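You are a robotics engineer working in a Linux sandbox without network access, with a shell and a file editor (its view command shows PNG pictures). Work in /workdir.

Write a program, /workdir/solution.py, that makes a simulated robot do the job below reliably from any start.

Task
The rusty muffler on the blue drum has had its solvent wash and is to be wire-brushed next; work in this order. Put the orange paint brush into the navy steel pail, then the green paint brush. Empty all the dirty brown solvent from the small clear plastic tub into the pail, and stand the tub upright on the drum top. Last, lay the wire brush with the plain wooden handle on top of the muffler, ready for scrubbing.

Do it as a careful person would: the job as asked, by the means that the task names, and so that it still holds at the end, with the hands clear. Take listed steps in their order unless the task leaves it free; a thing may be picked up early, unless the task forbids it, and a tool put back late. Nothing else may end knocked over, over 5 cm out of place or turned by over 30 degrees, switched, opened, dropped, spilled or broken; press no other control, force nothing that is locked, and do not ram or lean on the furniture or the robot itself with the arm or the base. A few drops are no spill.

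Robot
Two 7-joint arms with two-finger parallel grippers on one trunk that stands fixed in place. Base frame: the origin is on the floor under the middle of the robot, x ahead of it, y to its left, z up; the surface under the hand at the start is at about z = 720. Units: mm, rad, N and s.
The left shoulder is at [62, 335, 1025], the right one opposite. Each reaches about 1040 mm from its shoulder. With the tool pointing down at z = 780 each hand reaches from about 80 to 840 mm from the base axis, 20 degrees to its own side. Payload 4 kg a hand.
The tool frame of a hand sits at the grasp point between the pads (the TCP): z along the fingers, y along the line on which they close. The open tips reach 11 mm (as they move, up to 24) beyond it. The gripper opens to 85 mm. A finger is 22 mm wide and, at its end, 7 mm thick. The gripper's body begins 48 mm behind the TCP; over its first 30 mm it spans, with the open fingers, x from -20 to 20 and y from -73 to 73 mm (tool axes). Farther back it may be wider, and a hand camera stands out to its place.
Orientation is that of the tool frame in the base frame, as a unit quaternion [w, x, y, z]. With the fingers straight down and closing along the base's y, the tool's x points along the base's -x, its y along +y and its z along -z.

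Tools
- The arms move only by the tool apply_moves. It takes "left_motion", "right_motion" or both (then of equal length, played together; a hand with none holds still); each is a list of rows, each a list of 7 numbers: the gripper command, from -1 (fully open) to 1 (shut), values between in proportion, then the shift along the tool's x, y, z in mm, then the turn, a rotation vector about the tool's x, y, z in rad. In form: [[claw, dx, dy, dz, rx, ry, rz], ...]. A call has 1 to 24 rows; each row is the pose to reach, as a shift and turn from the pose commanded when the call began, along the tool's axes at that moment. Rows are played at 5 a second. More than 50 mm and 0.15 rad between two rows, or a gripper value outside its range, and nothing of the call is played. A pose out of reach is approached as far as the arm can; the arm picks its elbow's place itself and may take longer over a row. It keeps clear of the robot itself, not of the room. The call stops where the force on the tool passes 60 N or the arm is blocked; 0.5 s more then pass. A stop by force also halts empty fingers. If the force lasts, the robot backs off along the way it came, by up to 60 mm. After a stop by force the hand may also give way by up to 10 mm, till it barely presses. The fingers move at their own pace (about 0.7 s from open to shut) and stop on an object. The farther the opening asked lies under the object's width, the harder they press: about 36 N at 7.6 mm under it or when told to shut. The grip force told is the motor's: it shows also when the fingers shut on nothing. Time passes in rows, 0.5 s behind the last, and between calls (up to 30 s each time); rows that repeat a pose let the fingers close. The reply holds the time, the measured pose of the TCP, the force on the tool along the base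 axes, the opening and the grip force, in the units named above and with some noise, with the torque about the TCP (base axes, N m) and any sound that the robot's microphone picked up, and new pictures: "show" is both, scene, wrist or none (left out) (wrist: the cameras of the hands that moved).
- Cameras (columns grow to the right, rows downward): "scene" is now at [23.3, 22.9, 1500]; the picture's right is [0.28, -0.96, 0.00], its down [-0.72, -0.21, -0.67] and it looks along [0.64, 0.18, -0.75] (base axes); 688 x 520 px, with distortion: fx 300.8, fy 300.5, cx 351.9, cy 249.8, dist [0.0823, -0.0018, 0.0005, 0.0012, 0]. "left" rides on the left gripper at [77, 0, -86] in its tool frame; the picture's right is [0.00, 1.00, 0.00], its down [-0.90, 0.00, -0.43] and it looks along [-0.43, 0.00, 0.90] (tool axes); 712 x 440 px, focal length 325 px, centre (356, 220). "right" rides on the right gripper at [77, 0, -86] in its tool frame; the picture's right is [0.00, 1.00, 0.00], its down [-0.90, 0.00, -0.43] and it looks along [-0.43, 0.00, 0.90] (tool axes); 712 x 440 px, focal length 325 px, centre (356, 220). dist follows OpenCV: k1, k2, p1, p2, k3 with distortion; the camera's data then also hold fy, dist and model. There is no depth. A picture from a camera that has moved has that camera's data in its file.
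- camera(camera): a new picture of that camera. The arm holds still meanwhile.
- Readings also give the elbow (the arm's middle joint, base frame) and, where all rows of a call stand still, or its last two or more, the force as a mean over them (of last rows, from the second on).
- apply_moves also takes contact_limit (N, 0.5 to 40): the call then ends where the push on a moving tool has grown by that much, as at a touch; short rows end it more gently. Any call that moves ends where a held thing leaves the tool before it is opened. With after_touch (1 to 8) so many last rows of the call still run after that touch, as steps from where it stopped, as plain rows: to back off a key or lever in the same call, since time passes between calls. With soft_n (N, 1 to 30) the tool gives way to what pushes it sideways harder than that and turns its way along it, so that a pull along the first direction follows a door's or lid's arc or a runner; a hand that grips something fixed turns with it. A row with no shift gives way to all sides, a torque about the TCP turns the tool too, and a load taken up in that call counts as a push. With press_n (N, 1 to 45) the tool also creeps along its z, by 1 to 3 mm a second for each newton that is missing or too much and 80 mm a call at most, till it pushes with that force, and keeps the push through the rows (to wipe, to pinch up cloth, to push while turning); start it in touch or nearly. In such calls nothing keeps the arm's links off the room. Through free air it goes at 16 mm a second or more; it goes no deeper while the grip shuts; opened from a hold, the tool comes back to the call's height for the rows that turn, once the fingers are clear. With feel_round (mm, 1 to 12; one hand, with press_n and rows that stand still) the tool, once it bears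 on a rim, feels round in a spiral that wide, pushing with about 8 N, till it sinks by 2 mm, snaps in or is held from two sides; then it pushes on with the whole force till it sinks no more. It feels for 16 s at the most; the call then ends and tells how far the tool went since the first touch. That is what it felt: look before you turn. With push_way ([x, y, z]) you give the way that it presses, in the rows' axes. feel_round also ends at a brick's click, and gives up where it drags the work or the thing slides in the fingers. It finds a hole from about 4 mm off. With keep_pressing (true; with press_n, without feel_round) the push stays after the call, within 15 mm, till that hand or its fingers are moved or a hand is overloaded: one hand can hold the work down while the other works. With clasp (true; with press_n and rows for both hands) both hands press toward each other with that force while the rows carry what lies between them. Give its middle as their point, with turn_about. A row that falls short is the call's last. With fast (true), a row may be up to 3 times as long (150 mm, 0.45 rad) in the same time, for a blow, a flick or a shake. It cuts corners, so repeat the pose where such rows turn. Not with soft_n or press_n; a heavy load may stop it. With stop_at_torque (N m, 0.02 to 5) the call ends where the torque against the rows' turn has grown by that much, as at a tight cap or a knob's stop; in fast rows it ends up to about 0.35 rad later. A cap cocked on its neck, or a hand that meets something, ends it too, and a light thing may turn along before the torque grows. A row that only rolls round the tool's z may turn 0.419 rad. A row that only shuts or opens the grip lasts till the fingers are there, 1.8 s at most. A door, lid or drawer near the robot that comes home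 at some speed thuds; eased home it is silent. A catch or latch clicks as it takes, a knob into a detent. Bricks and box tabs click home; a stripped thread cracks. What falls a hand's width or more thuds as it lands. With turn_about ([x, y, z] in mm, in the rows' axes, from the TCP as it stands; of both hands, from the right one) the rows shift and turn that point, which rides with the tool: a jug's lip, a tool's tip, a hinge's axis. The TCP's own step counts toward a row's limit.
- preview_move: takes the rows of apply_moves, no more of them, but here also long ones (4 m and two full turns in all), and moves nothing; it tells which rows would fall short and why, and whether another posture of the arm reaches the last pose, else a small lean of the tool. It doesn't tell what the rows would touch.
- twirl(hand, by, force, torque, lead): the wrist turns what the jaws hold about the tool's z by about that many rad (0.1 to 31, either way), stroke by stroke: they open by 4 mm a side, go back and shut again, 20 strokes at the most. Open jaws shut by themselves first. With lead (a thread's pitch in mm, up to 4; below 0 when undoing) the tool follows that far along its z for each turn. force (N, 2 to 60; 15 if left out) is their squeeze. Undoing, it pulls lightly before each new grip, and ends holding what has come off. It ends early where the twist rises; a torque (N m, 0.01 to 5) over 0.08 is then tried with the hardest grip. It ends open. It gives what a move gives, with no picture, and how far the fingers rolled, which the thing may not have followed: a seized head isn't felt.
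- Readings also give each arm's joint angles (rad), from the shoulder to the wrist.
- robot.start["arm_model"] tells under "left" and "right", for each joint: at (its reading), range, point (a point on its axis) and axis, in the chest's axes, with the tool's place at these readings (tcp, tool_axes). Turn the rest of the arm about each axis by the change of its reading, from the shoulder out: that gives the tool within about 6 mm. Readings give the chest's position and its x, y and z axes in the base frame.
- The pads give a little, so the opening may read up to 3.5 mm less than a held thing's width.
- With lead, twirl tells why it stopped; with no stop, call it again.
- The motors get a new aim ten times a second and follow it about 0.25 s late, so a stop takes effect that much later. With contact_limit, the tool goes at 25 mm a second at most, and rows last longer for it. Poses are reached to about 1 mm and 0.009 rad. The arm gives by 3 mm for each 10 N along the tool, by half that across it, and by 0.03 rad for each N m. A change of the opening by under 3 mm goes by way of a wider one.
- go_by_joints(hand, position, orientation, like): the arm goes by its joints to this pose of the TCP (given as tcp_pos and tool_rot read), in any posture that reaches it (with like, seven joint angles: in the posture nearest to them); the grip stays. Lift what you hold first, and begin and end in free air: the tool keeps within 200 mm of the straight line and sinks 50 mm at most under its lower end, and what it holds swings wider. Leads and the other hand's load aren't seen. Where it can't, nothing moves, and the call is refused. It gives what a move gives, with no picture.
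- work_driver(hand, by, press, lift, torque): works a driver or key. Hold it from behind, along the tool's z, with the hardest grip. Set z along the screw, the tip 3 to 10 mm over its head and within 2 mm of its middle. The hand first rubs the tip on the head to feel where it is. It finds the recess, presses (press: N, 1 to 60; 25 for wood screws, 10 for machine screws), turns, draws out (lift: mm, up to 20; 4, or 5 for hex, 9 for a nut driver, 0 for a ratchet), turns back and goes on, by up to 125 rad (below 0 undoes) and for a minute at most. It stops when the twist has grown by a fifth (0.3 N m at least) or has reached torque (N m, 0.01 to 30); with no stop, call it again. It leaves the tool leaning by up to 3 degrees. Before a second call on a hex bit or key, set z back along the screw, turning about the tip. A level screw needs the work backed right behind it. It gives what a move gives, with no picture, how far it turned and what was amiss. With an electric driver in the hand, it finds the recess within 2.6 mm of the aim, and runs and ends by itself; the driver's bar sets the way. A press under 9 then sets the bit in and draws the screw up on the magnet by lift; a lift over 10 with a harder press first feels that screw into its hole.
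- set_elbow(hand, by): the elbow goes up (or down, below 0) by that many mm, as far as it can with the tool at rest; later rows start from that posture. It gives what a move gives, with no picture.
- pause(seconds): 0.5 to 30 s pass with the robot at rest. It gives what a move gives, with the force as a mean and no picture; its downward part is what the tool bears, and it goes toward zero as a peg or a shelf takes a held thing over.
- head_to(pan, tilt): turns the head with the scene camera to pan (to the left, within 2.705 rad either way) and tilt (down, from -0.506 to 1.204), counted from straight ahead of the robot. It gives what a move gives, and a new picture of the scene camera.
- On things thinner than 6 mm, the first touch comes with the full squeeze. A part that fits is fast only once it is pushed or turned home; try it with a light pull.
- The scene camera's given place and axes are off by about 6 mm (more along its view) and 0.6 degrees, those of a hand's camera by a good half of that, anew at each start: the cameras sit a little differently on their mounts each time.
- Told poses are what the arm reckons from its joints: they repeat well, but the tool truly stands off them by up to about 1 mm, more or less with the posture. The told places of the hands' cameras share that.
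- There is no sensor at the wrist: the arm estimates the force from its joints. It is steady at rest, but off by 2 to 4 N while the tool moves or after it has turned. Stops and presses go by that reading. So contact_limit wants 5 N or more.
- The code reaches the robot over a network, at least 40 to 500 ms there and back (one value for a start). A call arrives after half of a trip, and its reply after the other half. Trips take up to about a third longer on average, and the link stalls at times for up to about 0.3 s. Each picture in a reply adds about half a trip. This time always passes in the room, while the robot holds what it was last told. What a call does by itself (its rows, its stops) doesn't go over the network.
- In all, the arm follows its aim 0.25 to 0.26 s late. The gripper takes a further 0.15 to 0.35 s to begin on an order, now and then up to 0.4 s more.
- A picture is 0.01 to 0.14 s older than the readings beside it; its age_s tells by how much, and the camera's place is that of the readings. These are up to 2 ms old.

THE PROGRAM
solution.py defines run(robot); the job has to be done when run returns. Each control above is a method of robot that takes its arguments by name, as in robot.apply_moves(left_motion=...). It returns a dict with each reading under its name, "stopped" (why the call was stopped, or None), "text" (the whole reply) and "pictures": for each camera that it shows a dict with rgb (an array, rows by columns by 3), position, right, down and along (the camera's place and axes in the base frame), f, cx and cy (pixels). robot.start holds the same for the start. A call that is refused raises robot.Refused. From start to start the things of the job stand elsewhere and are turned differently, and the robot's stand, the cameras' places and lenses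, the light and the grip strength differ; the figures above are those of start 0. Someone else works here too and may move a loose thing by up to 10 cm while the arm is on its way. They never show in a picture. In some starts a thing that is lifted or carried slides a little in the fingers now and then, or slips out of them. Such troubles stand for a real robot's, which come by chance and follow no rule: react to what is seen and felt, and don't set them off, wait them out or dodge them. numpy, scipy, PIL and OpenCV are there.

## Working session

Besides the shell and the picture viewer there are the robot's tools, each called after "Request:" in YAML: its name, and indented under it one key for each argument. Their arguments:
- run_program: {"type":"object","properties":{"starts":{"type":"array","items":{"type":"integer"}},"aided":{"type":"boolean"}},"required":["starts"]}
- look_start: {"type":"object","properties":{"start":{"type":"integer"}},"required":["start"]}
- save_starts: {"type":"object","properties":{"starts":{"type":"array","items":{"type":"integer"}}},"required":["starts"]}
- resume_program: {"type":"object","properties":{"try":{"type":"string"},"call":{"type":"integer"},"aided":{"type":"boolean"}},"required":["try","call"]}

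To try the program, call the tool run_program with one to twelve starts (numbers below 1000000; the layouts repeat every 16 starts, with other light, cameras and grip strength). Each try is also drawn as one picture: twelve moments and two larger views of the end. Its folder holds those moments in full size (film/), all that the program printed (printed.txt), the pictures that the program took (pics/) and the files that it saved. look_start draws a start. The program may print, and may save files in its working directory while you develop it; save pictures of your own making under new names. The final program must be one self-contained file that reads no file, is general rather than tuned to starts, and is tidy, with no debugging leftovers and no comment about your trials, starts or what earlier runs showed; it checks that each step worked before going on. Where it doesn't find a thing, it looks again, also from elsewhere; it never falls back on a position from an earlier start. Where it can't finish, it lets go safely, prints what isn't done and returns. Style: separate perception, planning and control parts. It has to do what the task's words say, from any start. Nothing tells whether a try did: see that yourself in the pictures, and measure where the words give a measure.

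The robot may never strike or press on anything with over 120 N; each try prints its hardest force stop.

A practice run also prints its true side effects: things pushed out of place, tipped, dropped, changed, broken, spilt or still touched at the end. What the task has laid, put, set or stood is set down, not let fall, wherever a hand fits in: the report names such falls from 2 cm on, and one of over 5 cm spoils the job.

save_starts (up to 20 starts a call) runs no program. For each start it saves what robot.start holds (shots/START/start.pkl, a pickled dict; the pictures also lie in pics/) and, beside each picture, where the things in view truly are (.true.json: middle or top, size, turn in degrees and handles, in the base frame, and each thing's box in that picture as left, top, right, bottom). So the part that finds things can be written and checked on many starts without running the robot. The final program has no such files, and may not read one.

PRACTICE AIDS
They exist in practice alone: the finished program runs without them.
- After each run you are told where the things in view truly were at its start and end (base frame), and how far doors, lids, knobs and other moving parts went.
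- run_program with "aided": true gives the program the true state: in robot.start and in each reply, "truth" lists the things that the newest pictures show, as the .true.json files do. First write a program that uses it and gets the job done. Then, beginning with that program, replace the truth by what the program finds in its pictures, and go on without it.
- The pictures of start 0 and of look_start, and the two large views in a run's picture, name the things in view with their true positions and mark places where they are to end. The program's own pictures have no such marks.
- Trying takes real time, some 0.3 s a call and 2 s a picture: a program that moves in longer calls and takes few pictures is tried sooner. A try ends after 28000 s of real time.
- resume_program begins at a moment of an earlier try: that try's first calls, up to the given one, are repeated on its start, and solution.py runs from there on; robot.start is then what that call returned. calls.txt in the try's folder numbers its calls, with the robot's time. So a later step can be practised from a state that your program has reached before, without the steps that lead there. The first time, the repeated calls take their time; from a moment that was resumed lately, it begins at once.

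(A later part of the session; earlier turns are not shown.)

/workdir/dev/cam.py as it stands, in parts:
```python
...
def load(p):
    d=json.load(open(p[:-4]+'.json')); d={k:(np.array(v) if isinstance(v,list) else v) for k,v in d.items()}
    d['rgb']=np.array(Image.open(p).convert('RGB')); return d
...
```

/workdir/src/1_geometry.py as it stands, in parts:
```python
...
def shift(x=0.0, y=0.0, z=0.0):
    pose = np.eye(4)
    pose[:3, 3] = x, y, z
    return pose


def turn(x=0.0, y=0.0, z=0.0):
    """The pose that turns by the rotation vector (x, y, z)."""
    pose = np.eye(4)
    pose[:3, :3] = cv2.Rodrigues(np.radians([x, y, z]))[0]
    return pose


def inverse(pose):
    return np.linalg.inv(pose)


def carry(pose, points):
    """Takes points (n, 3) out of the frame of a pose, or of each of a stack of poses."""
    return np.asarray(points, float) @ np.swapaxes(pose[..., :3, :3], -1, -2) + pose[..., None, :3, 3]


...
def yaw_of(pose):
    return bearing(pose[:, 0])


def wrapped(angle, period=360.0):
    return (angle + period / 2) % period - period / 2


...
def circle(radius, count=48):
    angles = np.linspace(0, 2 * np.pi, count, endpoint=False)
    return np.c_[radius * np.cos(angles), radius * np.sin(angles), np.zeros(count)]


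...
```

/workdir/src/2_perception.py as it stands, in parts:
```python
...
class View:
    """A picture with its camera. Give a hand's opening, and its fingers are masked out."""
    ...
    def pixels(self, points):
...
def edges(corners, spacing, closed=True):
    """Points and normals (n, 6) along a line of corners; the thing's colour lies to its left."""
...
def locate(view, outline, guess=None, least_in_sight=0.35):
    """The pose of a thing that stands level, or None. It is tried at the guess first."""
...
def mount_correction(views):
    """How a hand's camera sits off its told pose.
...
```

Request:
run_program:
  starts: [1,2,3,5,7,11,12,13]

```text
start 1: the program crashed; ended at 37 s after 18 calls; force stops 0; side effects: none; picture: runs/006_start1/film.png
truly, at the start (base frame, mm): orange paint brush middle [473.0, -37.0, 726.0], turned -82.0 degrees; navy steel pail middle [347.0, 379.0, 795.0], turned 13.0 degrees; green paint brush middle [400.0, -22.0, 726.0], turned -90.0 degrees; clear plastic tub middle [876.0, -115.0, 749.0], turned -89.0 degrees; wooden wire brush middle [707.0, -110.0, 738.0], turned 62.0 degrees; rusty muffler middle [869.0, 136.0, 767.0], turned -66.0 degrees
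truly, at the end (base frame, mm): orange paint brush middle [473.0, -37.0, 726.0], turned -82.0 degrees; navy steel pail middle [347.0, 379.0, 795.0], turned 13.0 degrees; green paint brush middle [400.0, -22.0, 726.0], turned -90.0 degrees; clear plastic tub middle [876.0, -115.0, 749.0], turned -89.0 degrees; wooden wire brush middle [707.0, -110.0, 738.0], turned 62.0 degrees; rusty muffler middle [869.0, 136.0, 767.0], turned -66.0 degrees
joints [450.4, 299.6, 1059.9] [0.112, 0.201, 0.049, 1.587, -0.01, 1.354, -2.681] 16.1 None
path left [0.5 0.7 0.6] 0.003 None [-0.225, 0.473, -0.127, 1.326, 0.058, 1.346, -1.299] [-0.8, -1.2, -1.7] 85.1 19.6
path left [-0.7 -0.6 -0.1] 0.006 None [-0.232, 0.209, -0.356, 1.759, 0.274, 0.777, -0.429] [-1.5, 0.3, -4.0] 85.1 23.2
path left [0.3 1.1 0.2] 0.004 None [-0.785, 0.424, 0.012, 0.998, -0.129, 1.843, -0.799] [1.1, -2.0, -1.9] 85.1 27.4
joints [449.9, -59.9, 999.9] [0.101, 0.565, -0.838, 1.435, 0.419, 1.326, 2.707] 30.3 None
path right [-22.   11.9  11.6] 0.374 None [-0.045, 1.33, -2.025, 1.395, 1.389, 2.049, 3.061] [-2.0, -0.6, -1.4] 85.1 33.2
path right [-24.8 -87.3 -28.3] 1.787 None [-0.04, 1.325, -2.019, 1.41, 1.391, 2.049, 3.065] [-3.4, -1.5, -0.9] 85.1 34.5
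path right [-225.8  -27.1  -48.9] 2.075 None [-0.044, 1.325, -2.019, 1.424, 1.393, 2.042, 3.056] [-2.6, -1.2, -0.5] 85.1 35.5
path right [-202.    65.3   62.8] 2.354 None [-0.044, 1.326, -2.019, 1.426, 1.393, 2.042, 3.063] [-2.4, 0.1, -0.5] 85.1 36.6
Traceback (most recent call last):
  File "solution.py", line 94, in run
    b.smooth(h,[720,-160,900],up(50,30));pic(h)
    ~~~~~~~~^^^^^^^^^^^^^^^^^^^^^^^^^^^^
  File "solution.py", line 42, in smooth
    s.path(h,[(p0+(p-p0)*k,R0@Rot.from_rotvec(w*k).as_matrix()) for k in t],g,**kw)
    ~~~~~~^^^^^^^^^^^^^^^^^^^^^^^^^^^^^^^^^^^^^^^^^^^^^^^^^^^^^^^^^^^^^^^^^^^^^^^^^
  File "solution.py", line 34, in path
    s.last=s.r.apply_moves(**{h+'_motion':[[float(x) for x in r] for r in rows]},**kw)
           ~~~~~~~~~~~~~~~^^^^^^^^^^^^^^^^^^^^^^^^^^^^^^^^^^^^^^^^^^^^^^^^^^^^^^^^^^^^
Refused: row 1 steps farther than a row can; nothing moved

start 2: the program crashed; ended at 41 s after 18 calls; force stops 0; side effects: none; picture: runs/006_start2/film.png
truly, at the start (base frame, mm): orange paint brush middle [507.0, -112.0, 726.0], turned 107.0 degrees; navy steel pail middle [372.0, 306.0, 795.0], turned 171.0 degrees; green paint brush middle [340.0, -88.0, 726.0], turned -81.0 degrees; clear plastic tub middle [876.0, -165.0, 749.0], turned -89.0 degrees; wooden wire brush middle [707.0, -160.0, 738.0], turned 62.0 degrees; rusty muffler middle [869.0, 86.0, 767.0], turned -66.0 degrees
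truly, at the end (base frame, mm): orange paint brush middle [507.0, -112.0, 726.0], turned 107.0 degrees; navy steel pail middle [372.0, 306.0, 795.0], turned 171.0 degrees; green paint brush middle [340.0, -88.0, 726.0], turned -81.0 degrees; clear plastic tub middle [876.0, -165.0, 749.0], turned -89.0 degrees; wooden wire brush middle [707.0, -160.0, 738.0], turned 62.0 degrees; rusty muffler middle [869.0, 86.0, 767.0], turned -66.0 degrees
joints [450.3, 300.1, 1060.4] [0.094, 0.202, 0.028, 1.583, -0.007, 1.36, -2.684] 16.2 None
path left [-0.5  0.  -0.6] 0.004 None [-0.23, 0.471, -0.138, 1.333, 0.063, 1.34, -1.307] [2.7, -2.7, -3.0] 85.2 20.3
path left [ 0.3 -0.4  0.5] 0.009 None [-0.243, 0.213, -0.368, 1.754, 0.274, 0.78, -0.424] [5.1, -1.8, -2.1] 85.2 24.5
path left [-1.7 -0.1 -0.9] 0.008 None [-0.791, 0.417, 0.017, 1.014, -0.138, 1.833, -0.792] [2.6, -2.4, -2.2] 85.2 29.2
joints [450.2, -59.9, 1000.0] [0.105, 0.564, -0.838, 1.436, 0.424, 1.326, 2.697] 32.3 None
path right [-22.9  11.8  10.9] 0.37 None [-0.045, 1.333, -2.028, 1.398, 1.389, 2.049, 3.065] [0.3, 3.3, -0.7] 85.2 35.8
path right [-25.4 -86.9 -29.6] 1.796 None [-0.045, 1.332, -2.026, 1.415, 1.389, 2.044, 3.058] [0.3, 1.8, -1.0] 85.2 37.7
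path right [-225.5  -26.8  -49.4] 2.072 None [-0.044, 1.328, -2.023, 1.422, 1.393, 2.044, 3.061] [0.6, 2.6, -1.0] 85.2 39.3
path right [-202.8   65.4   62.9] 2.352 None [-0.044, 1.328, -2.023, 1.424, 1.393, 2.044, 3.067] [0.1, 2.9, -1.5] 85.2 40.9
Traceback (most recent call last):
  File "solution.py", line 94, in run
    b.smooth(h,[720,-160,900],up(50,30));pic(h)
    ~~~~~~~~^^^^^^^^^^^^^^^^^^^^^^^^^^^^
  File "solution.py", line 42, in smooth
    s.path(h,[(p0+(p-p0)*k,R0@Rot.from_rotvec(w*k).as_matrix()) for k in t],g,**kw)
    ~~~~~~^^^^^^^^^^^^^^^^^^^^^^^^^^^^^^^^^^^^^^^^^^^^^^^^^^^^^^^^^^^^^^^^^^^^^^^^^
  File "solution.py", line 34, in path
    s.last=s.r.apply_moves(**{h+'_motion':[[float(x) for x in r] for r in rows]},**kw)
           ~~~~~~~~~~~~~~~^^^^^^^^^^^^^^^^^^^^^^^^^^^^^^^^^^^^^^^^^^^^^^^^^^^^^^^^^^^^
Refused: row 1 steps farther than a row can; nothing moved

start 3: the program crashed; ended at 42 s after 18 calls; force stops 0; side effects: none; picture: runs/006_start3/film.png
truly, at the start (base frame, mm): orange paint brush middle [500.0, 36.0, 726.0], turned -90.0 degrees; navy steel pail middle [412.0, 428.0, 795.0], turned 163.0 degrees; green paint brush middle [348.0, -10.0, 726.0], turned -137.0 degrees; clear plastic tub middle [876.0, -65.0, 749.0], turned -89.0 degrees; wooden wire brush middle [707.0, -60.0, 738.0], turned 62.0 degrees; rusty muffler middle [869.0, 186.0, 767.0], turned -66.0 degrees
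truly, at the end (base frame, mm): orange paint brush middle [500.0, 36.0, 726.0], turned -90.0 degrees; navy steel pail middle [412.0, 428.0, 795.0], turned 163.0 degrees; green paint brush middle [348.0, -10.0, 726.0], turned -137.0 degrees; clear plastic tub middle [876.0, -65.0, 749.0], turned -89.0 degrees; wooden wire brush middle [707.0, -60.0, 738.0], turned 62.0 degrees; rusty muffler middle [869.0, 186.0, 767.0], turned -66.0 degrees
joints [450.3, 299.8, 1059.9] [0.086, 0.202, 0.012, 1.585, -0.002, 1.356, -2.684] 16.3 None
path left [-0.3  0.8  0.5] 0.008 None [-0.218, 0.471, -0.117, 1.33, 0.054, 1.346, -1.3] [-2.7, -0.3, -2.2] 85.2 20.3
path left [-0.3 -0.4 -0.1] 0.007 None [-0.264, 0.216, -0.393, 1.751, 0.279, 0.785, -0.429] [-2.8, -0.1, -2.7] 85.2 24.5
path left [-2.  -0.1 -0.2] 0.002 None [-0.792, 0.419, 0.009, 1.007, -0.129, 1.84, -0.799] [-2.6, -1.1, -3.4] 85.2 29.1
joints [449.7, -60.2, 1000.1] [0.106, 0.56, -0.831, 1.438, 0.421, 1.325, 2.698] 32.8 None
path right [-23.2  12.3  10.8] 0.37 None [-0.045, 1.333, -2.03, 1.407, 1.393, 2.047, 3.058] [-2.9, -1.2, 2.8] 85.2 36.3
path right [-25.9 -86.3 -29.1] 1.786 None [-0.045, 1.33, -2.028, 1.422, 1.393, 2.042, 3.061] [-1.2, -3.9, 4.3] 85.2 38.1
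path right [-225.7  -25.6  -49.2] 2.074 None [-0.038, 1.328, -2.023, 1.419, 1.395, 2.046, 3.06] [-3.0, -3.3, 3.6] 85.2 39.7
path right [-202.6   67.    62.7] 2.353 None [-0.042, 1.328, -2.023, 1.428, 1.398, 2.042, 3.061] [-3.8, -2.3, 3.0] 85.2 41.3
Traceback (most recent call last):
  File "solution.py", line 94, in run
    b.smooth(h,[720,-160,900],up(50,30));pic(h)
    ~~~~~~~~^^^^^^^^^^^^^^^^^^^^^^^^^^^^
  File "solution.py", line 42, in smooth
    s.path(h,[(p0+(p-p0)*k,R0@Rot.from_rotvec(w*k).as_matrix()) for k in t],g,**kw)
    ~~~~~~^^^^^^^^^^^^^^^^^^^^^^^^^^^^^^^^^^^^^^^^^^^^^^^^^^^^^^^^^^^^^^^^^^^^^^^^^
  File "solution.py", line 34, in path
    s.last=s.r.apply_moves(**{h+'_motion':[[float(x) for x in r] for r in rows]},**kw)
           ~~~~~~~~~~~~~~~^^^^^^^^^^^^^^^^^^^^^^^^^^^^^^^^^^^^^^^^^^^^^^^^^^^^^^^^^^^^
Refused: row 1 steps farther than a row can; nothing moved

start 5: the program crashed; ended at 40 s after 18 calls; force stops 0; side effects: none; picture: runs/006_start5/film.png
truly, at the start (base frame, mm): orange paint brush middle [517.0, -15.0, 726.0], turned -107.0 degrees; navy steel pail middle [466.0, 328.0, 795.0], turned -33.0 degrees; green paint brush middle [416.0, -83.0, 726.0], turned -99.0 degrees; clear plastic tub middle [926.0, -115.0, 749.0], turned -89.0 degrees; wooden wire brush middle [757.0, -110.0, 738.0], turned 62.0 degrees; rusty muffler middle [919.0, 136.0, 767.0], turned -66.0 degrees
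truly, at the end (base frame, mm): orange paint brush middle [517.0, -15.0, 726.0], turned -107.0 degrees; navy steel pail middle [466.0, 328.0, 795.0], turned -33.0 degrees; green paint brush middle [416.0, -83.0, 726.0], turned -99.0 degrees; clear plastic tub middle [926.0, -115.0, 749.0], turned -89.0 degrees; wooden wire brush middle [757.0, -110.0, 738.0], turned 62.0 degrees; rusty muffler middle [919.0, 136.0, 767.0], turned -66.0 degrees
joints [449.8, 299.9, 1060.1] [0.115, 0.201, 0.047, 1.585, -0.007, 1.358, -2.683] 16.1 None
path left [-0.2  0.3 -0.4] 0.006 None [-0.227, 0.473, -0.127, 1.328, 0.054, 1.346, -1.299] [-0.6, -2.0, 0.6] 85.2 19.9
path left [-0.4 -0.3  0. ] 0.004 None [-0.232, 0.209, -0.356, 1.758, 0.272, 0.778, -0.428] [-0.9, -0.9, 0.2] 85.2 23.9
path left [ 0.1  0.4 -0.2] 0.004 None [-0.78, 0.424, 0.024, 0.998, -0.134, 1.845, -0.799] [-0.2, -1.1, 1.3] 85.2 28.3
joints [449.5, -59.9, 999.4] [0.105, 0.562, -0.833, 1.44, 0.419, 1.321, 2.702] 31.6 None
path right [-22.7  11.7  11.5] 0.374 None [-0.045, 1.333, -2.03, 1.407, 1.396, 2.051, 3.054] [1.6, 3.6, 1.4] 85.2 34.9
path right [-25.  -86.  -28.6] 1.79 None [-0.04, 1.332, -2.028, 1.408, 1.393, 2.051, 3.065] [3.4, 2.6, -0.2] 85.2 36.5
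path right [-225.8  -26.9  -49.2] 2.072 None [-0.04, 1.33, -2.025, 1.419, 1.395, 2.049, 3.063] [2.6, 2.8, 0.5] 85.2 38.0
path right [-202.5   65.8   63. ] 2.359 None [-0.044, 1.33, -2.026, 1.431, 1.398, 2.044, 3.058] [2.8, 2.4, 0.9] 85.2 39.4
Traceback (most recent call last):
  File "solution.py", line 94, in run
    b.smooth(h,[720,-160,900],up(50,30));pic(h)
    ~~~~~~~~^^^^^^^^^^^^^^^^^^^^^^^^^^^^
  File "solution.py", line 42, in smooth
    s.path(h,[(p0+(p-p0)*k,R0@Rot.from_rotvec(w*k).as_matrix()) for k in t],g,**kw)
    ~~~~~~^^^^^^^^^^^^^^^^^^^^^^^^^^^^^^^^^^^^^^^^^^^^^^^^^^^^^^^^^^^^^^^^^^^^^^^^^
  File "solution.py", line 34, in path
    s.last=s.r.apply_moves(**{h+'_motion':[[float(x) for x in r] for r in rows]},**kw)
           ~~~~~~~~~~~~~~~^^^^^^^^^^^^^^^^^^^^^^^^^^^^^^^^^^^^^^^^^^^^^^^^^^^^^^^^^^^^
Refused: row 1 steps farther than a row can; nothing moved

start 7: the program crashed; ended at 38 s after 18 calls; force stops 0; side effects: none; picture: runs/006_start7/film.png
truly, at the start (base frame, mm): orange paint brush middle [312.0, -40.0, 726.0], turned 90.0 degrees; navy steel pail middle [383.0, 301.0, 795.0], turned -80.0 degrees; green paint brush middle [451.0, -60.0, 726.0], turned 70.0 degrees; clear plastic tub middle [876.0, -115.0, 749.0], turned -89.0 degrees; wooden wire brush middle [707.0, -110.0, 738.0], turned 62.0 degrees; rusty muffler middle [869.0, 136.0, 767.0], turned -66.0 degrees
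truly, at the end (base frame, mm): orange paint brush middle [312.0, -40.0, 726.0], turned 90.0 degrees; navy steel pail middle [383.0, 301.0, 795.0], turned -80.0 degrees; green paint brush middle [451.0, -60.0, 726.0], turned 70.0 degrees; clear plastic tub middle [876.0, -115.0, 749.0], turned -89.0 degrees; wooden wire brush middle [707.0, -110.0, 738.0], turned 62.0 degrees; rusty muffler middle [869.0, 136.0, 767.0], turned -66.0 degrees
joints [450.3, 300.0, 1059.7] [0.119, 0.202, 0.056, 1.587, -0.01, 1.356, -2.679] 16.5 None
path left [-0.2 -0.2  0.3] 0.002 None [-0.222, 0.471, -0.127, 1.33, 0.058, 1.344, -1.302] [2.5, 2.4, -2.5] 85.2 20.0
path left [-0.1  0.3  0.5] 0.003 None [-0.237, 0.209, -0.356, 1.754, 0.265, 0.778, -0.421] [3.4, 3.0, -1.7] 85.2 23.7
path left [-0.2 -0.1  0. ] 0.001 None [-0.782, 0.422, 0.021, 1.002, -0.134, 1.843, -0.798] [2.9, 1.4, -1.2] 85.2 27.9
joints [449.6, -60.0, 999.3] [0.103, 0.567, -0.84, 1.436, 0.424, 1.328, 2.7] 30.9 None
path right [-22.3  11.4  12. ] 0.37 None [-0.044, 1.333, -2.03, 1.398, 1.395, 2.054, 3.063] [2.0, -0.3, 2.1] 85.2 33.9
path right [-25.4 -86.5 -28.7] 1.795 None [-0.042, 1.332, -2.028, 1.415, 1.393, 2.047, 3.056] [0.3, 0.1, 2.9] 85.2 35.2
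path right [-225.4  -26.7  -48.5] 2.072 None [-0.042, 1.328, -2.025, 1.424, 1.398, 2.047, 3.058] [1.0, 0.1, 2.8] 85.2 36.4
path right [-201.9   65.8   62.9] 2.351 None [-0.042, 1.33, -2.025, 1.426, 1.398, 2.046, 3.067] [1.1, 0.5, 2.8] 85.2 37.5
Traceback (most recent call last):
  File "solution.py", line 94, in run
    b.smooth(h,[720,-160,900],up(50,30));pic(h)
    ~~~~~~~~^^^^^^^^^^^^^^^^^^^^^^^^^^^^
  File "solution.py", line 42, in smooth
    s.path(h,[(p0+(p-p0)*k,R0@Rot.from_rotvec(w*k).as_matrix()) for k in t],g,**kw)
    ~~~~~~^^^^^^^^^^^^^^^^^^^^^^^^^^^^^^^^^^^^^^^^^^^^^^^^^^^^^^^^^^^^^^^^^^^^^^^^^
  File "solution.py", line 34, in path
    s.last=s.r.apply_moves(**{h+'_motion':[[float(x) for x in r] for r in rows]},**kw)
           ~~~~~~~~~~~~~~~^^^^^^^^^^^^^^^^^^^^^^^^^^^^^^^^^^^^^^^^^^^^^^^^^^^^^^^^^^^^
Refused: row 1 steps farther than a row can; nothing moved

start 11: the program crashed; ended at 43 s after 18 calls; force stops 0; side effects: none; picture: runs/006_start11/film.png
truly, at the start (base frame, mm): orange paint brush middle [500.0, -14.0, 726.0], turned -90.0 degrees; navy steel pail middle [347.0, 184.0, 795.0], turned 94.0 degrees; green paint brush middle [350.0, -36.0, 726.0], turned -21.0 degrees; clear plastic tub middle [876.0, -114.0, 749.0], turned -89.0 degrees; wooden wire brush middle [707.0, -110.0, 738.0], turned 62.0 degrees; rusty muffler middle [869.0, 136.0, 767.0], turned -66.0 degrees
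truly, at the end (base frame, mm): orange paint brush middle [500.0, -14.0, 726.0], turned -90.0 degrees; navy steel pail middle [347.0, 184.0, 795.0], turned 94.0 degrees; green paint brush middle [350.0, -36.0, 726.0], turned -21.0 degrees; clear plastic tub middle [876.0, -114.0, 749.0], turned -89.0 degrees; wooden wire brush middle [707.0, -110.0, 738.0], turned 62.0 degrees; rusty muffler middle [869.0, 136.0, 767.0], turned -66.0 degrees
joints [449.8, 299.8, 1060.2] [0.094, 0.201, 0.028, 1.585, -0.009, 1.356, -2.686] 16.3 None
path left [0.8 0.5 0.3] 0.003 None [-0.23, 0.473, -0.141, 1.326, 0.07, 1.346, -1.307] [0.4, -0.6, -2.2] 85.3 20.6
path left [-0.9 -0.2  0. ] 0.003 None [-0.25, 0.211, -0.374, 1.756, 0.271, 0.78, -0.424] [1.0, -0.2, -2.8] 85.3 25.1
path left [ 1.4 -0.3  0.8] 0.005 None [-0.789, 0.424, 0.007, 0.995, -0.133, 1.845, -0.798] [-0.5, 0.0, -2.1] 85.3 30.1
joints [449.8, -59.8, 999.1] [0.105, 0.567, -0.84, 1.435, 0.424, 1.33, 2.698] 32.9 None
path right [-22.   11.8  12. ] 0.37 None [-0.049, 1.33, -2.026, 1.407, 1.393, 2.044, 3.061] [-1.9, 1.4, 2.2] 85.3 36.6
path right [-25.3 -87.2 -27.8] 1.796 None [-0.047, 1.326, -2.026, 1.414, 1.388, 2.044, 3.06] [-0.9, 0.0, 1.9] 85.3 38.7
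path right [-225.1  -26.1  -48.4] 2.073 None [-0.042, 1.325, -2.019, 1.419, 1.393, 2.044, 3.063] [-1.4, -0.3, 0.8] 85.3 40.8
path right [-201.9   65.2   63.7] 2.354 None [-0.045, 1.325, -2.019, 1.428, 1.395, 2.04, 3.065] [-0.7, 0.1, 1.2] 85.3 42.7
Traceback (most recent call last):
  File "solution.py", line 94, in run
    b.smooth(h,[720,-160,900],up(50,30));pic(h)
    ~~~~~~~~^^^^^^^^^^^^^^^^^^^^^^^^^^^^
  File "solution.py", line 42, in smooth
    s.path(h,[(p0+(p-p0)*k,R0@Rot.from_rotvec(w*k).as_matrix()) for k in t],g,**kw)
    ~~~~~~^^^^^^^^^^^^^^^^^^^^^^^^^^^^^^^^^^^^^^^^^^^^^^^^^^^^^^^^^^^^^^^^^^^^^^^^^
  File "solution.py", line 34, in path
    s.last=s.r.apply_moves(**{h+'_motion':[[float(x) for x in r] for r in rows]},**kw)
           ~~~~~~~~~~~~~~~^^^^^^^^^^^^^^^^^^^^^^^^^^^^^^^^^^^^^^^^^^^^^^^^^^^^^^^^^^^^
Refused: row 1 steps farther than a row can; nothing moved

start 12: the program crashed; ended at 38 s after 18 calls; force stops 0; side effects: none; picture: runs/006_start12/film.png
truly, at the start (base frame, mm): orange paint brush middle [500.0, -14.0, 726.0], turned -90.0 degrees; navy steel pail middle [405.0, 245.0, 795.0], turned 46.0 degrees; green paint brush middle [350.0, -83.0, 726.0], turned 28.0 degrees; clear plastic tub middle [876.0, -115.0, 749.0], turned -89.0 degrees; wooden wire brush middle [707.0, -110.0, 738.0], turned 62.0 degrees; rusty muffler middle [869.0, 136.0, 767.0], turned -66.0 degrees
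truly, at the end (base frame, mm): orange paint brush middle [500.0, -14.0, 726.0], turned -90.0 degrees; navy steel pail middle [405.0, 245.0, 795.0], turned 46.0 degrees; green paint brush middle [350.0, -83.0, 726.0], turned 28.0 degrees; clear plastic tub middle [876.0, -115.0, 749.0], turned -89.0 degrees; wooden wire brush middle [707.0, -110.0, 738.0], turned 62.0 degrees; rusty muffler middle [869.0, 136.0, 767.0], turned -66.0 degrees
joints [450.0, 299.7, 1060.3] [0.108, 0.199, 0.042, 1.588, -0.007, 1.353, -2.683] 16.5 None
path left [-0.5  0.3 -1.1] 0.004 None [-0.225, 0.475, -0.129, 1.328, 0.061, 1.347, -1.302] [-0.6, -1.9, 0.8] 85.2 20.1
path left [ 0.2 -0.2  0.8] 0.006 None [-0.241, 0.213, -0.361, 1.751, 0.264, 0.784, -0.421] [-0.5, -2.9, 1.3] 85.2 23.8
path left [-1.7 -0.4  1.3] 0.007 None [-0.785, 0.415, 0.014, 1.005, -0.127, 1.84, -0.801] [-1.5, -1.6, -1.3] 85.2 27.9
joints [450.0, -60.0, 999.7] [0.105, 0.567, -0.838, 1.435, 0.422, 1.328, 2.7] 31.0 None
path right [-23.   12.1  11.2] 0.37 None [-0.045, 1.333, -2.03, 1.403, 1.393, 2.049, 3.06] [3.6, 0.2, 0.5] 85.2 34.0
path right [-26.2 -86.  -28.3] 1.783 None [-0.038, 1.328, -2.025, 1.417, 1.393, 2.049, 3.061] [2.6, -0.9, 0.0] 85.2 35.3
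path right [-225.5  -25.8  -48.8] 2.07 None [-0.042, 1.328, -2.026, 1.422, 1.396, 2.044, 3.063] [2.3, -1.3, -0.1] 85.2 36.5
path right [-203.1   66.2   62.8] 2.358 None [-0.044, 1.33, -2.025, 1.428, 1.395, 2.042, 3.06] [2.3, -1.3, 0.0] 85.2 37.6
Traceback (most recent call last):
  File "solution.py", line 94, in run
    b.smooth(h,[720,-160,900],up(50,30));pic(h)
    ~~~~~~~~^^^^^^^^^^^^^^^^^^^^^^^^^^^^
  File "solution.py", line 42, in smooth
    s.path(h,[(p0+(p-p0)*k,R0@Rot.from_rotvec(w*k).as_matrix()) for k in t],g,**kw)
    ~~~~~~^^^^^^^^^^^^^^^^^^^^^^^^^^^^^^^^^^^^^^^^^^^^^^^^^^^^^^^^^^^^^^^^^^^^^^^^^
  File "solution.py", line 34, in path
    s.last=s.r.apply_moves(**{h+'_motion':[[float(x) for x in r] for r in rows]},**kw)
           ~~~~~~~~~~~~~~~^^^^^^^^^^^^^^^^^^^^^^^^^^^^^^^^^^^^^^^^^^^^^^^^^^^^^^^^^^^^
Refused: row 1 steps farther than a row can; nothing moved

start 13: the program crashed; ended at 42 s after 18 calls; force stops 0; side effects: none; picture: runs/006_start13/film.png
truly, at the start (base frame, mm): orange paint brush middle [500.0, -14.0, 726.0], turned -90.0 degrees; navy steel pail middle [361.0, 271.0, 795.0], turned 72.0 degrees; green paint brush middle [415.0, -37.0, 726.0], turned 108.0 degrees; clear plastic tub middle [876.0, -114.0, 749.0], turned -89.0 degrees; wooden wire brush middle [707.0, -110.0, 738.0], turned 62.0 degrees; rusty muffler middle [869.0, 136.0, 767.0], turned -66.0 degrees
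truly, at the end (base frame, mm): orange paint brush middle [500.0, -14.0, 726.0], turned -90.0 degrees; navy steel pail middle [361.0, 271.0, 795.0], turned 72.0 degrees; green paint brush middle [415.0, -37.0, 726.0], turned 108.0 degrees; clear plastic tub middle [876.0, -114.0, 749.0], turned -89.0 degrees; wooden wire brush middle [707.0, -110.0, 738.0], turned 62.0 degrees; rusty muffler middle [869.0, 136.0, 767.0], turned -66.0 degrees
joints [449.8, 299.6, 1059.7] [0.096, 0.201, 0.028, 1.587, -0.007, 1.354, -2.686] 16.2 None
path left [0.7 0.4 0.6] 0.003 None [-0.234, 0.475, -0.143, 1.325, 0.066, 1.347, -1.302] [3.4, -0.5, -1.6] 85.1 20.3
path left [-0.5 -0.3  0.2] 0.007 None [-0.241, 0.215, -0.37, 1.749, 0.281, 0.789, -0.436] [5.0, -0.5, -2.0] 85.1 24.7
path left [-1.5  0.3 -2.4] 0.008 None [-0.791, 0.417, 0.017, 1.018, -0.14, 1.831, -0.791] [2.7, -0.4, -0.8] 85.1 29.4
joints [449.8, -59.7, 999.6] [0.106, 0.567, -0.84, 1.435, 0.429, 1.33, 2.697] 31.9 None
path right [-22.7  11.4  10.6] 0.37 None [-0.049, 1.339, -2.035, 1.403, 1.393, 2.049, 3.063] [-1.4, -0.7, 1.9] 85.1 35.5
path right [-24.8 -86.5 -28.9] 1.793 None [-0.044, 1.332, -2.028, 1.414, 1.393, 2.047, 3.06] [-1.7, 0.7, 2.5] 85.1 37.5
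path right [-225.5  -26.7  -49. ] 2.074 None [-0.045, 1.332, -2.03, 1.426, 1.395, 2.042, 3.061] [-2.2, -0.1, 2.9] 85.1 39.2
path right [-202.2   65.9   62.5] 2.361 None [-0.047, 1.333, -2.028, 1.428, 1.396, 2.042, 3.061] [-3.0, -0.1, 2.2] 85.1 41.0
Traceback (most recent call last):
  File "solution.py", line 94, in run
    b.smooth(h,[720,-160,900],up(50,30));pic(h)
    ~~~~~~~~^^^^^^^^^^^^^^^^^^^^^^^^^^^^
  File "solution.py", line 42, in smooth
    s.path(h,[(p0+(p-p0)*k,R0@Rot.from_rotvec(w*k).as_matrix()) for k in t],g,**kw)
    ~~~~~~^^^^^^^^^^^^^^^^^^^^^^^^^^^^^^^^^^^^^^^^^^^^^^^^^^^^^^^^^^^^^^^^^^^^^^^^^
  File "solution.py", line 34, in path
    s.last=s.r.apply_moves(**{h+'_motion':[[float(x) for x in r] for r in rows]},**kw)
           ~~~~~~~~~~~~~~~^^^^^^^^^^^^^^^^^^^^^^^^^^^^^^^^^^^^^^^^^^^^^^^^^^^^^^^^^^^^
Refused: row 1 steps farther than a row can; nothing moved
```

```bash
cd /workdir && cat > dev/lib.py <<'E'
import glob,json,pickle,time,sys
from cam import load
exec(''.join(open(f).read() for f in sorted(glob.glob('/workdir/src/*.py'))))
np.set_printoptions(precision=1,suppress=True,linewidth=170)
def true_poses(things):
    o={}
    for t in things:
        x,y,z=t['centre'];n=t['name'];T=shift(x,y,0)@turn(z=t['yaw'])
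        if 'orange' in n:o[OUTLINES[ORANGE]]=T@shift(-13.5,0,z)
        if 'green' in n:o[OUTLINES[GREEN]]=T@shift(-6,0,z)
        if 'pail' in n:o[PAIL]=shift(x,y,PAIL_RIM_Z)
        if 'tub' in n:o[SOLVENT]=o[TUB]=T@turn(z=90)@shift(z=z-29)
        if 'wire' in n:o[WIRE_BRUSH]=T@shift(z=z-18)
        if 'muff' in n:o[MUFFLER]=T@turn(z=66)@shift(4,-47,754.5)@turn(z=24);o[DRUM]=shift(x+31,y-36,DRUM_RIM_Z)
    return o
def start_truth(n):
    return true_poses([t for c in('scene','left','right') for t in json.load(open(f'/workdir/shots/{n%16}/pics/000_{c}.true.json'))['things']])
def err(o,p,t):
    if p is None: return 'None'
    d=inverse(t)@p
    return f"({d[0,3]:.1f},{d[1,3]:.1f},{wrapped(yaw_of(d),o.period) if o.period else 0:.1f})"
def draw(v,items,mask=True):
    im=v.rgb.copy()
    if mask: cv2.drawContours(im,cv2.findContours(v.free,cv2.RETR_LIST,cv2.CHAIN_APPROX_NONE)[0],-1,(255,0,255),1)
    for o,p in items:
        if p is not None:
            for u,w in v.pixels(carry(p,o.edges[:,:3])): cv2.circle(im,(int(u*16),int(w*16)),16,(255,0,0) if o is not OUTLINES[ORANGE] else (0,255,255),-1,cv2.LINE_AA,4)
    return im
E
cat > dev/t5.py <<'E'
from lib import *
for d in sorted(glob.glob('runs/006_*')):
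    n=int(d.split('start')[1]);tr=start_truth(n)
    pics=[load(f) for f in sorted(glob.glob(d+'/pics/*_left.png'))]
    t=time.time();C=mount_correction([View(p,opening=85) for p in pics[:4]]);print(n,C[:3,3],np.degrees(Rotation.from_matrix(C[:3,:3]).as_rotvec()),round(time.time()-t,1))
    for o in (PAIL,*OUTLINES.values(),DRUM):
        s=[];t=time.time()
        for p in pics+[load(d+'/pics/000_scene.png')]:
            v=View(p,C,85) if 'dist' not in p else View(p);q=locate(v,o);f=fit(v,o,tr[o] if q is None else q);s.append(err(o,q,tr[o])+f'{f[2]:.2f}/{f[1]:.2f}')
        if n in(1,11,2,3): print('  ',o.name[:6],*s,round((time.time()-t)/6,2))
E
python3 dev/t5.py
```

```text
1 [0.6 0.6 1.8] [ 0.  -0.1  0.4] 0.4
   pail (1.5,-0.9,0.0)0.80/1.00 (3.1,-0.1,0.0)0.46/0.46 (3.0,0.9,0.0)0.49/0.60 None0.17/0.17 None0.49/1.00 None0.54/1.00 0.03
   orange None0.36/1.00 (-7.1,-3.1,-0.9)0.73/1.00 None0.52/1.00 None0.00/0.00 None0.45/1.00 None0.52/1.00 0.19
   green  (-0.3,-2.9,-0.8)0.76/1.00 (-4.7,-2.4,-0.6)0.88/1.00 None0.64/1.00 None0.00/0.00 None0.67/1.00 None0.59/1.00 0.31
   drum (-10.8,-7.9,0.0)0.38/0.45 None0.20/0.24 (-4.1,0.7,0.0)0.30/0.39 (-0.7,-2.4,0.0)0.32/0.35 (-9.6,0.7,0.0)0.36/0.49 (7.9,7.9,0.0)0.62/1.00 0.03
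11 [ 0.4 -0.6  2.2] [-0.1 -0.   0.7] 0.3
   pail (-2.4,1.3,0.0)0.85/1.00 (-0.2,3.5,0.0)0.77/0.85 None0.18/0.21 None0.00/0.00 None0.39/1.00 None0.50/1.00 0.03
   orange None0.63/1.00 (-4.2,-4.8,-1.0)0.54/0.70 (-8.5,-2.5,-0.5)0.88/1.00 None0.13/0.13 None0.69/1.00 None0.37/1.00 0.19
   green  (-2.4,1.4,-0.3)0.96/1.00 None0.32/1.00 None0.21/0.86 None0.00/0.00 None0.00/1.00 None0.68/1.00 0.32
   drum (-13.2,-6.3,0.0)0.42/0.49 None0.19/0.23 (-4.0,3.4,0.0)0.30/0.39 (-0.8,0.8,0.0)0.32/0.35 (-8.1,2.2,0.0)0.34/0.48 (-4.0,-8.2,0.0)0.64/1.00 0.04
12 [ 1.2 -3.3 -1.5] [0.  0.  0.3] 0.3
13 [-0.1  1.7 -3.5] [0.1 0.1 0.1] 0.3
2 [-1.3 -2.5  3.4] [-0.2  0.   0.5] 0.3
   pail (-0.4,-2.2,0.0)0.75/0.81 (0.2,-1.7,0.0)0.67/0.67 (0.9,0.4,0.0)0.66/0.72 None0.29/0.29 None0.69/1.00 None0.66/1.00 0.02
   orange (-2.8,3.3,0.0)0.88/1.00 (-4.1,3.4,-1.4)0.57/0.70 None0.00/0.00 (-3.0,0.5,3.3)0.43/0.45 (-106.7,46.4,-18.9)0.72/1.00 None0.30/1.00 0.2
   green  (1.8,-2.0,-0.3)0.85/1.00 (-0.2,-1.1,-0.2)0.86/1.00 None0.32/0.47 None0.00/0.00 None0.53/1.00 None0.69/1.00 0.32
   drum (-8.3,-4.2,0.0)0.43/0.54 None0.17/0.18 None0.30/0.34 None0.30/0.32 (-4.7,0.2,0.0)0.43/0.58 (-20.6,3.6,0.0)0.70/1.00 0.03
3 [5.4 2.4 6.3] [ 0.1 -0.1  0.5] 0.3
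   pail (0.1,-0.7,0.0)0.86/1.00 (1.8,0.2,0.0)0.55/0.55 (2.9,1.0,0.0)0.81/0.91 None0.25/0.26 (-0.9,2.3,0.0)0.75/1.00 None0.50/1.00 0.03
   orange None0.58/1.00 (-7.2,-2.9,-0.3)0.78/0.90 (-8.3,-1.6,-0.5)0.87/1.00 None0.16/0.16 None0.61/1.00 None0.39/1.00 0.2
   green  (1.0,-4.2,-0.5)0.74/1.00 (-2.7,-5.8,-1.0)0.72/1.00 None0.64/1.00 None0.00/0.00 None0.22/1.00 None0.65/1.00 0.32
   drum (-10.5,-5.2,0.0)0.36/0.47 None0.26/0.34 (-3.6,1.8,0.0)0.31/0.39 (0.2,-1.0,0.0)0.31/0.39 (-10.5,2.1,0.0)0.34/0.45 (-12.2,1.2,0.0)0.62/1.00 0.03
5 [3.9 0.1 6.3] [-0.   0.1  0.3] 0.3
7 [ 2.8 -0.   4.3] [0.  0.1 0.1] 0.3
```

```bash
cd /workdir && cat > dev/t6.py <<'E'
from lib import *
from PIL import Image
ims=[]
for n,k in((1,0),(2,4),(3,0),(11,2)):
    d=f'runs/006_start{n}';tr=start_truth(n)
    pics=[load(f) for f in sorted(glob.glob(d+'/pics/*_left.png'))]
    C=mount_correction([View(p,opening=85) for p in pics[:4]]);v=View(pics[k],C,85)
    ims.append(draw(v,[(o,fit(v,o,tr[o])[0]) for o in (PAIL,*OUTLINES.values(),DRUM)]))
Image.fromarray(np.vstack([np.hstack(ims[:2]),np.hstack(ims[2:])])).save('dev/a.png')
E
python3 dev/t6.py
```

```text
(no output)
```

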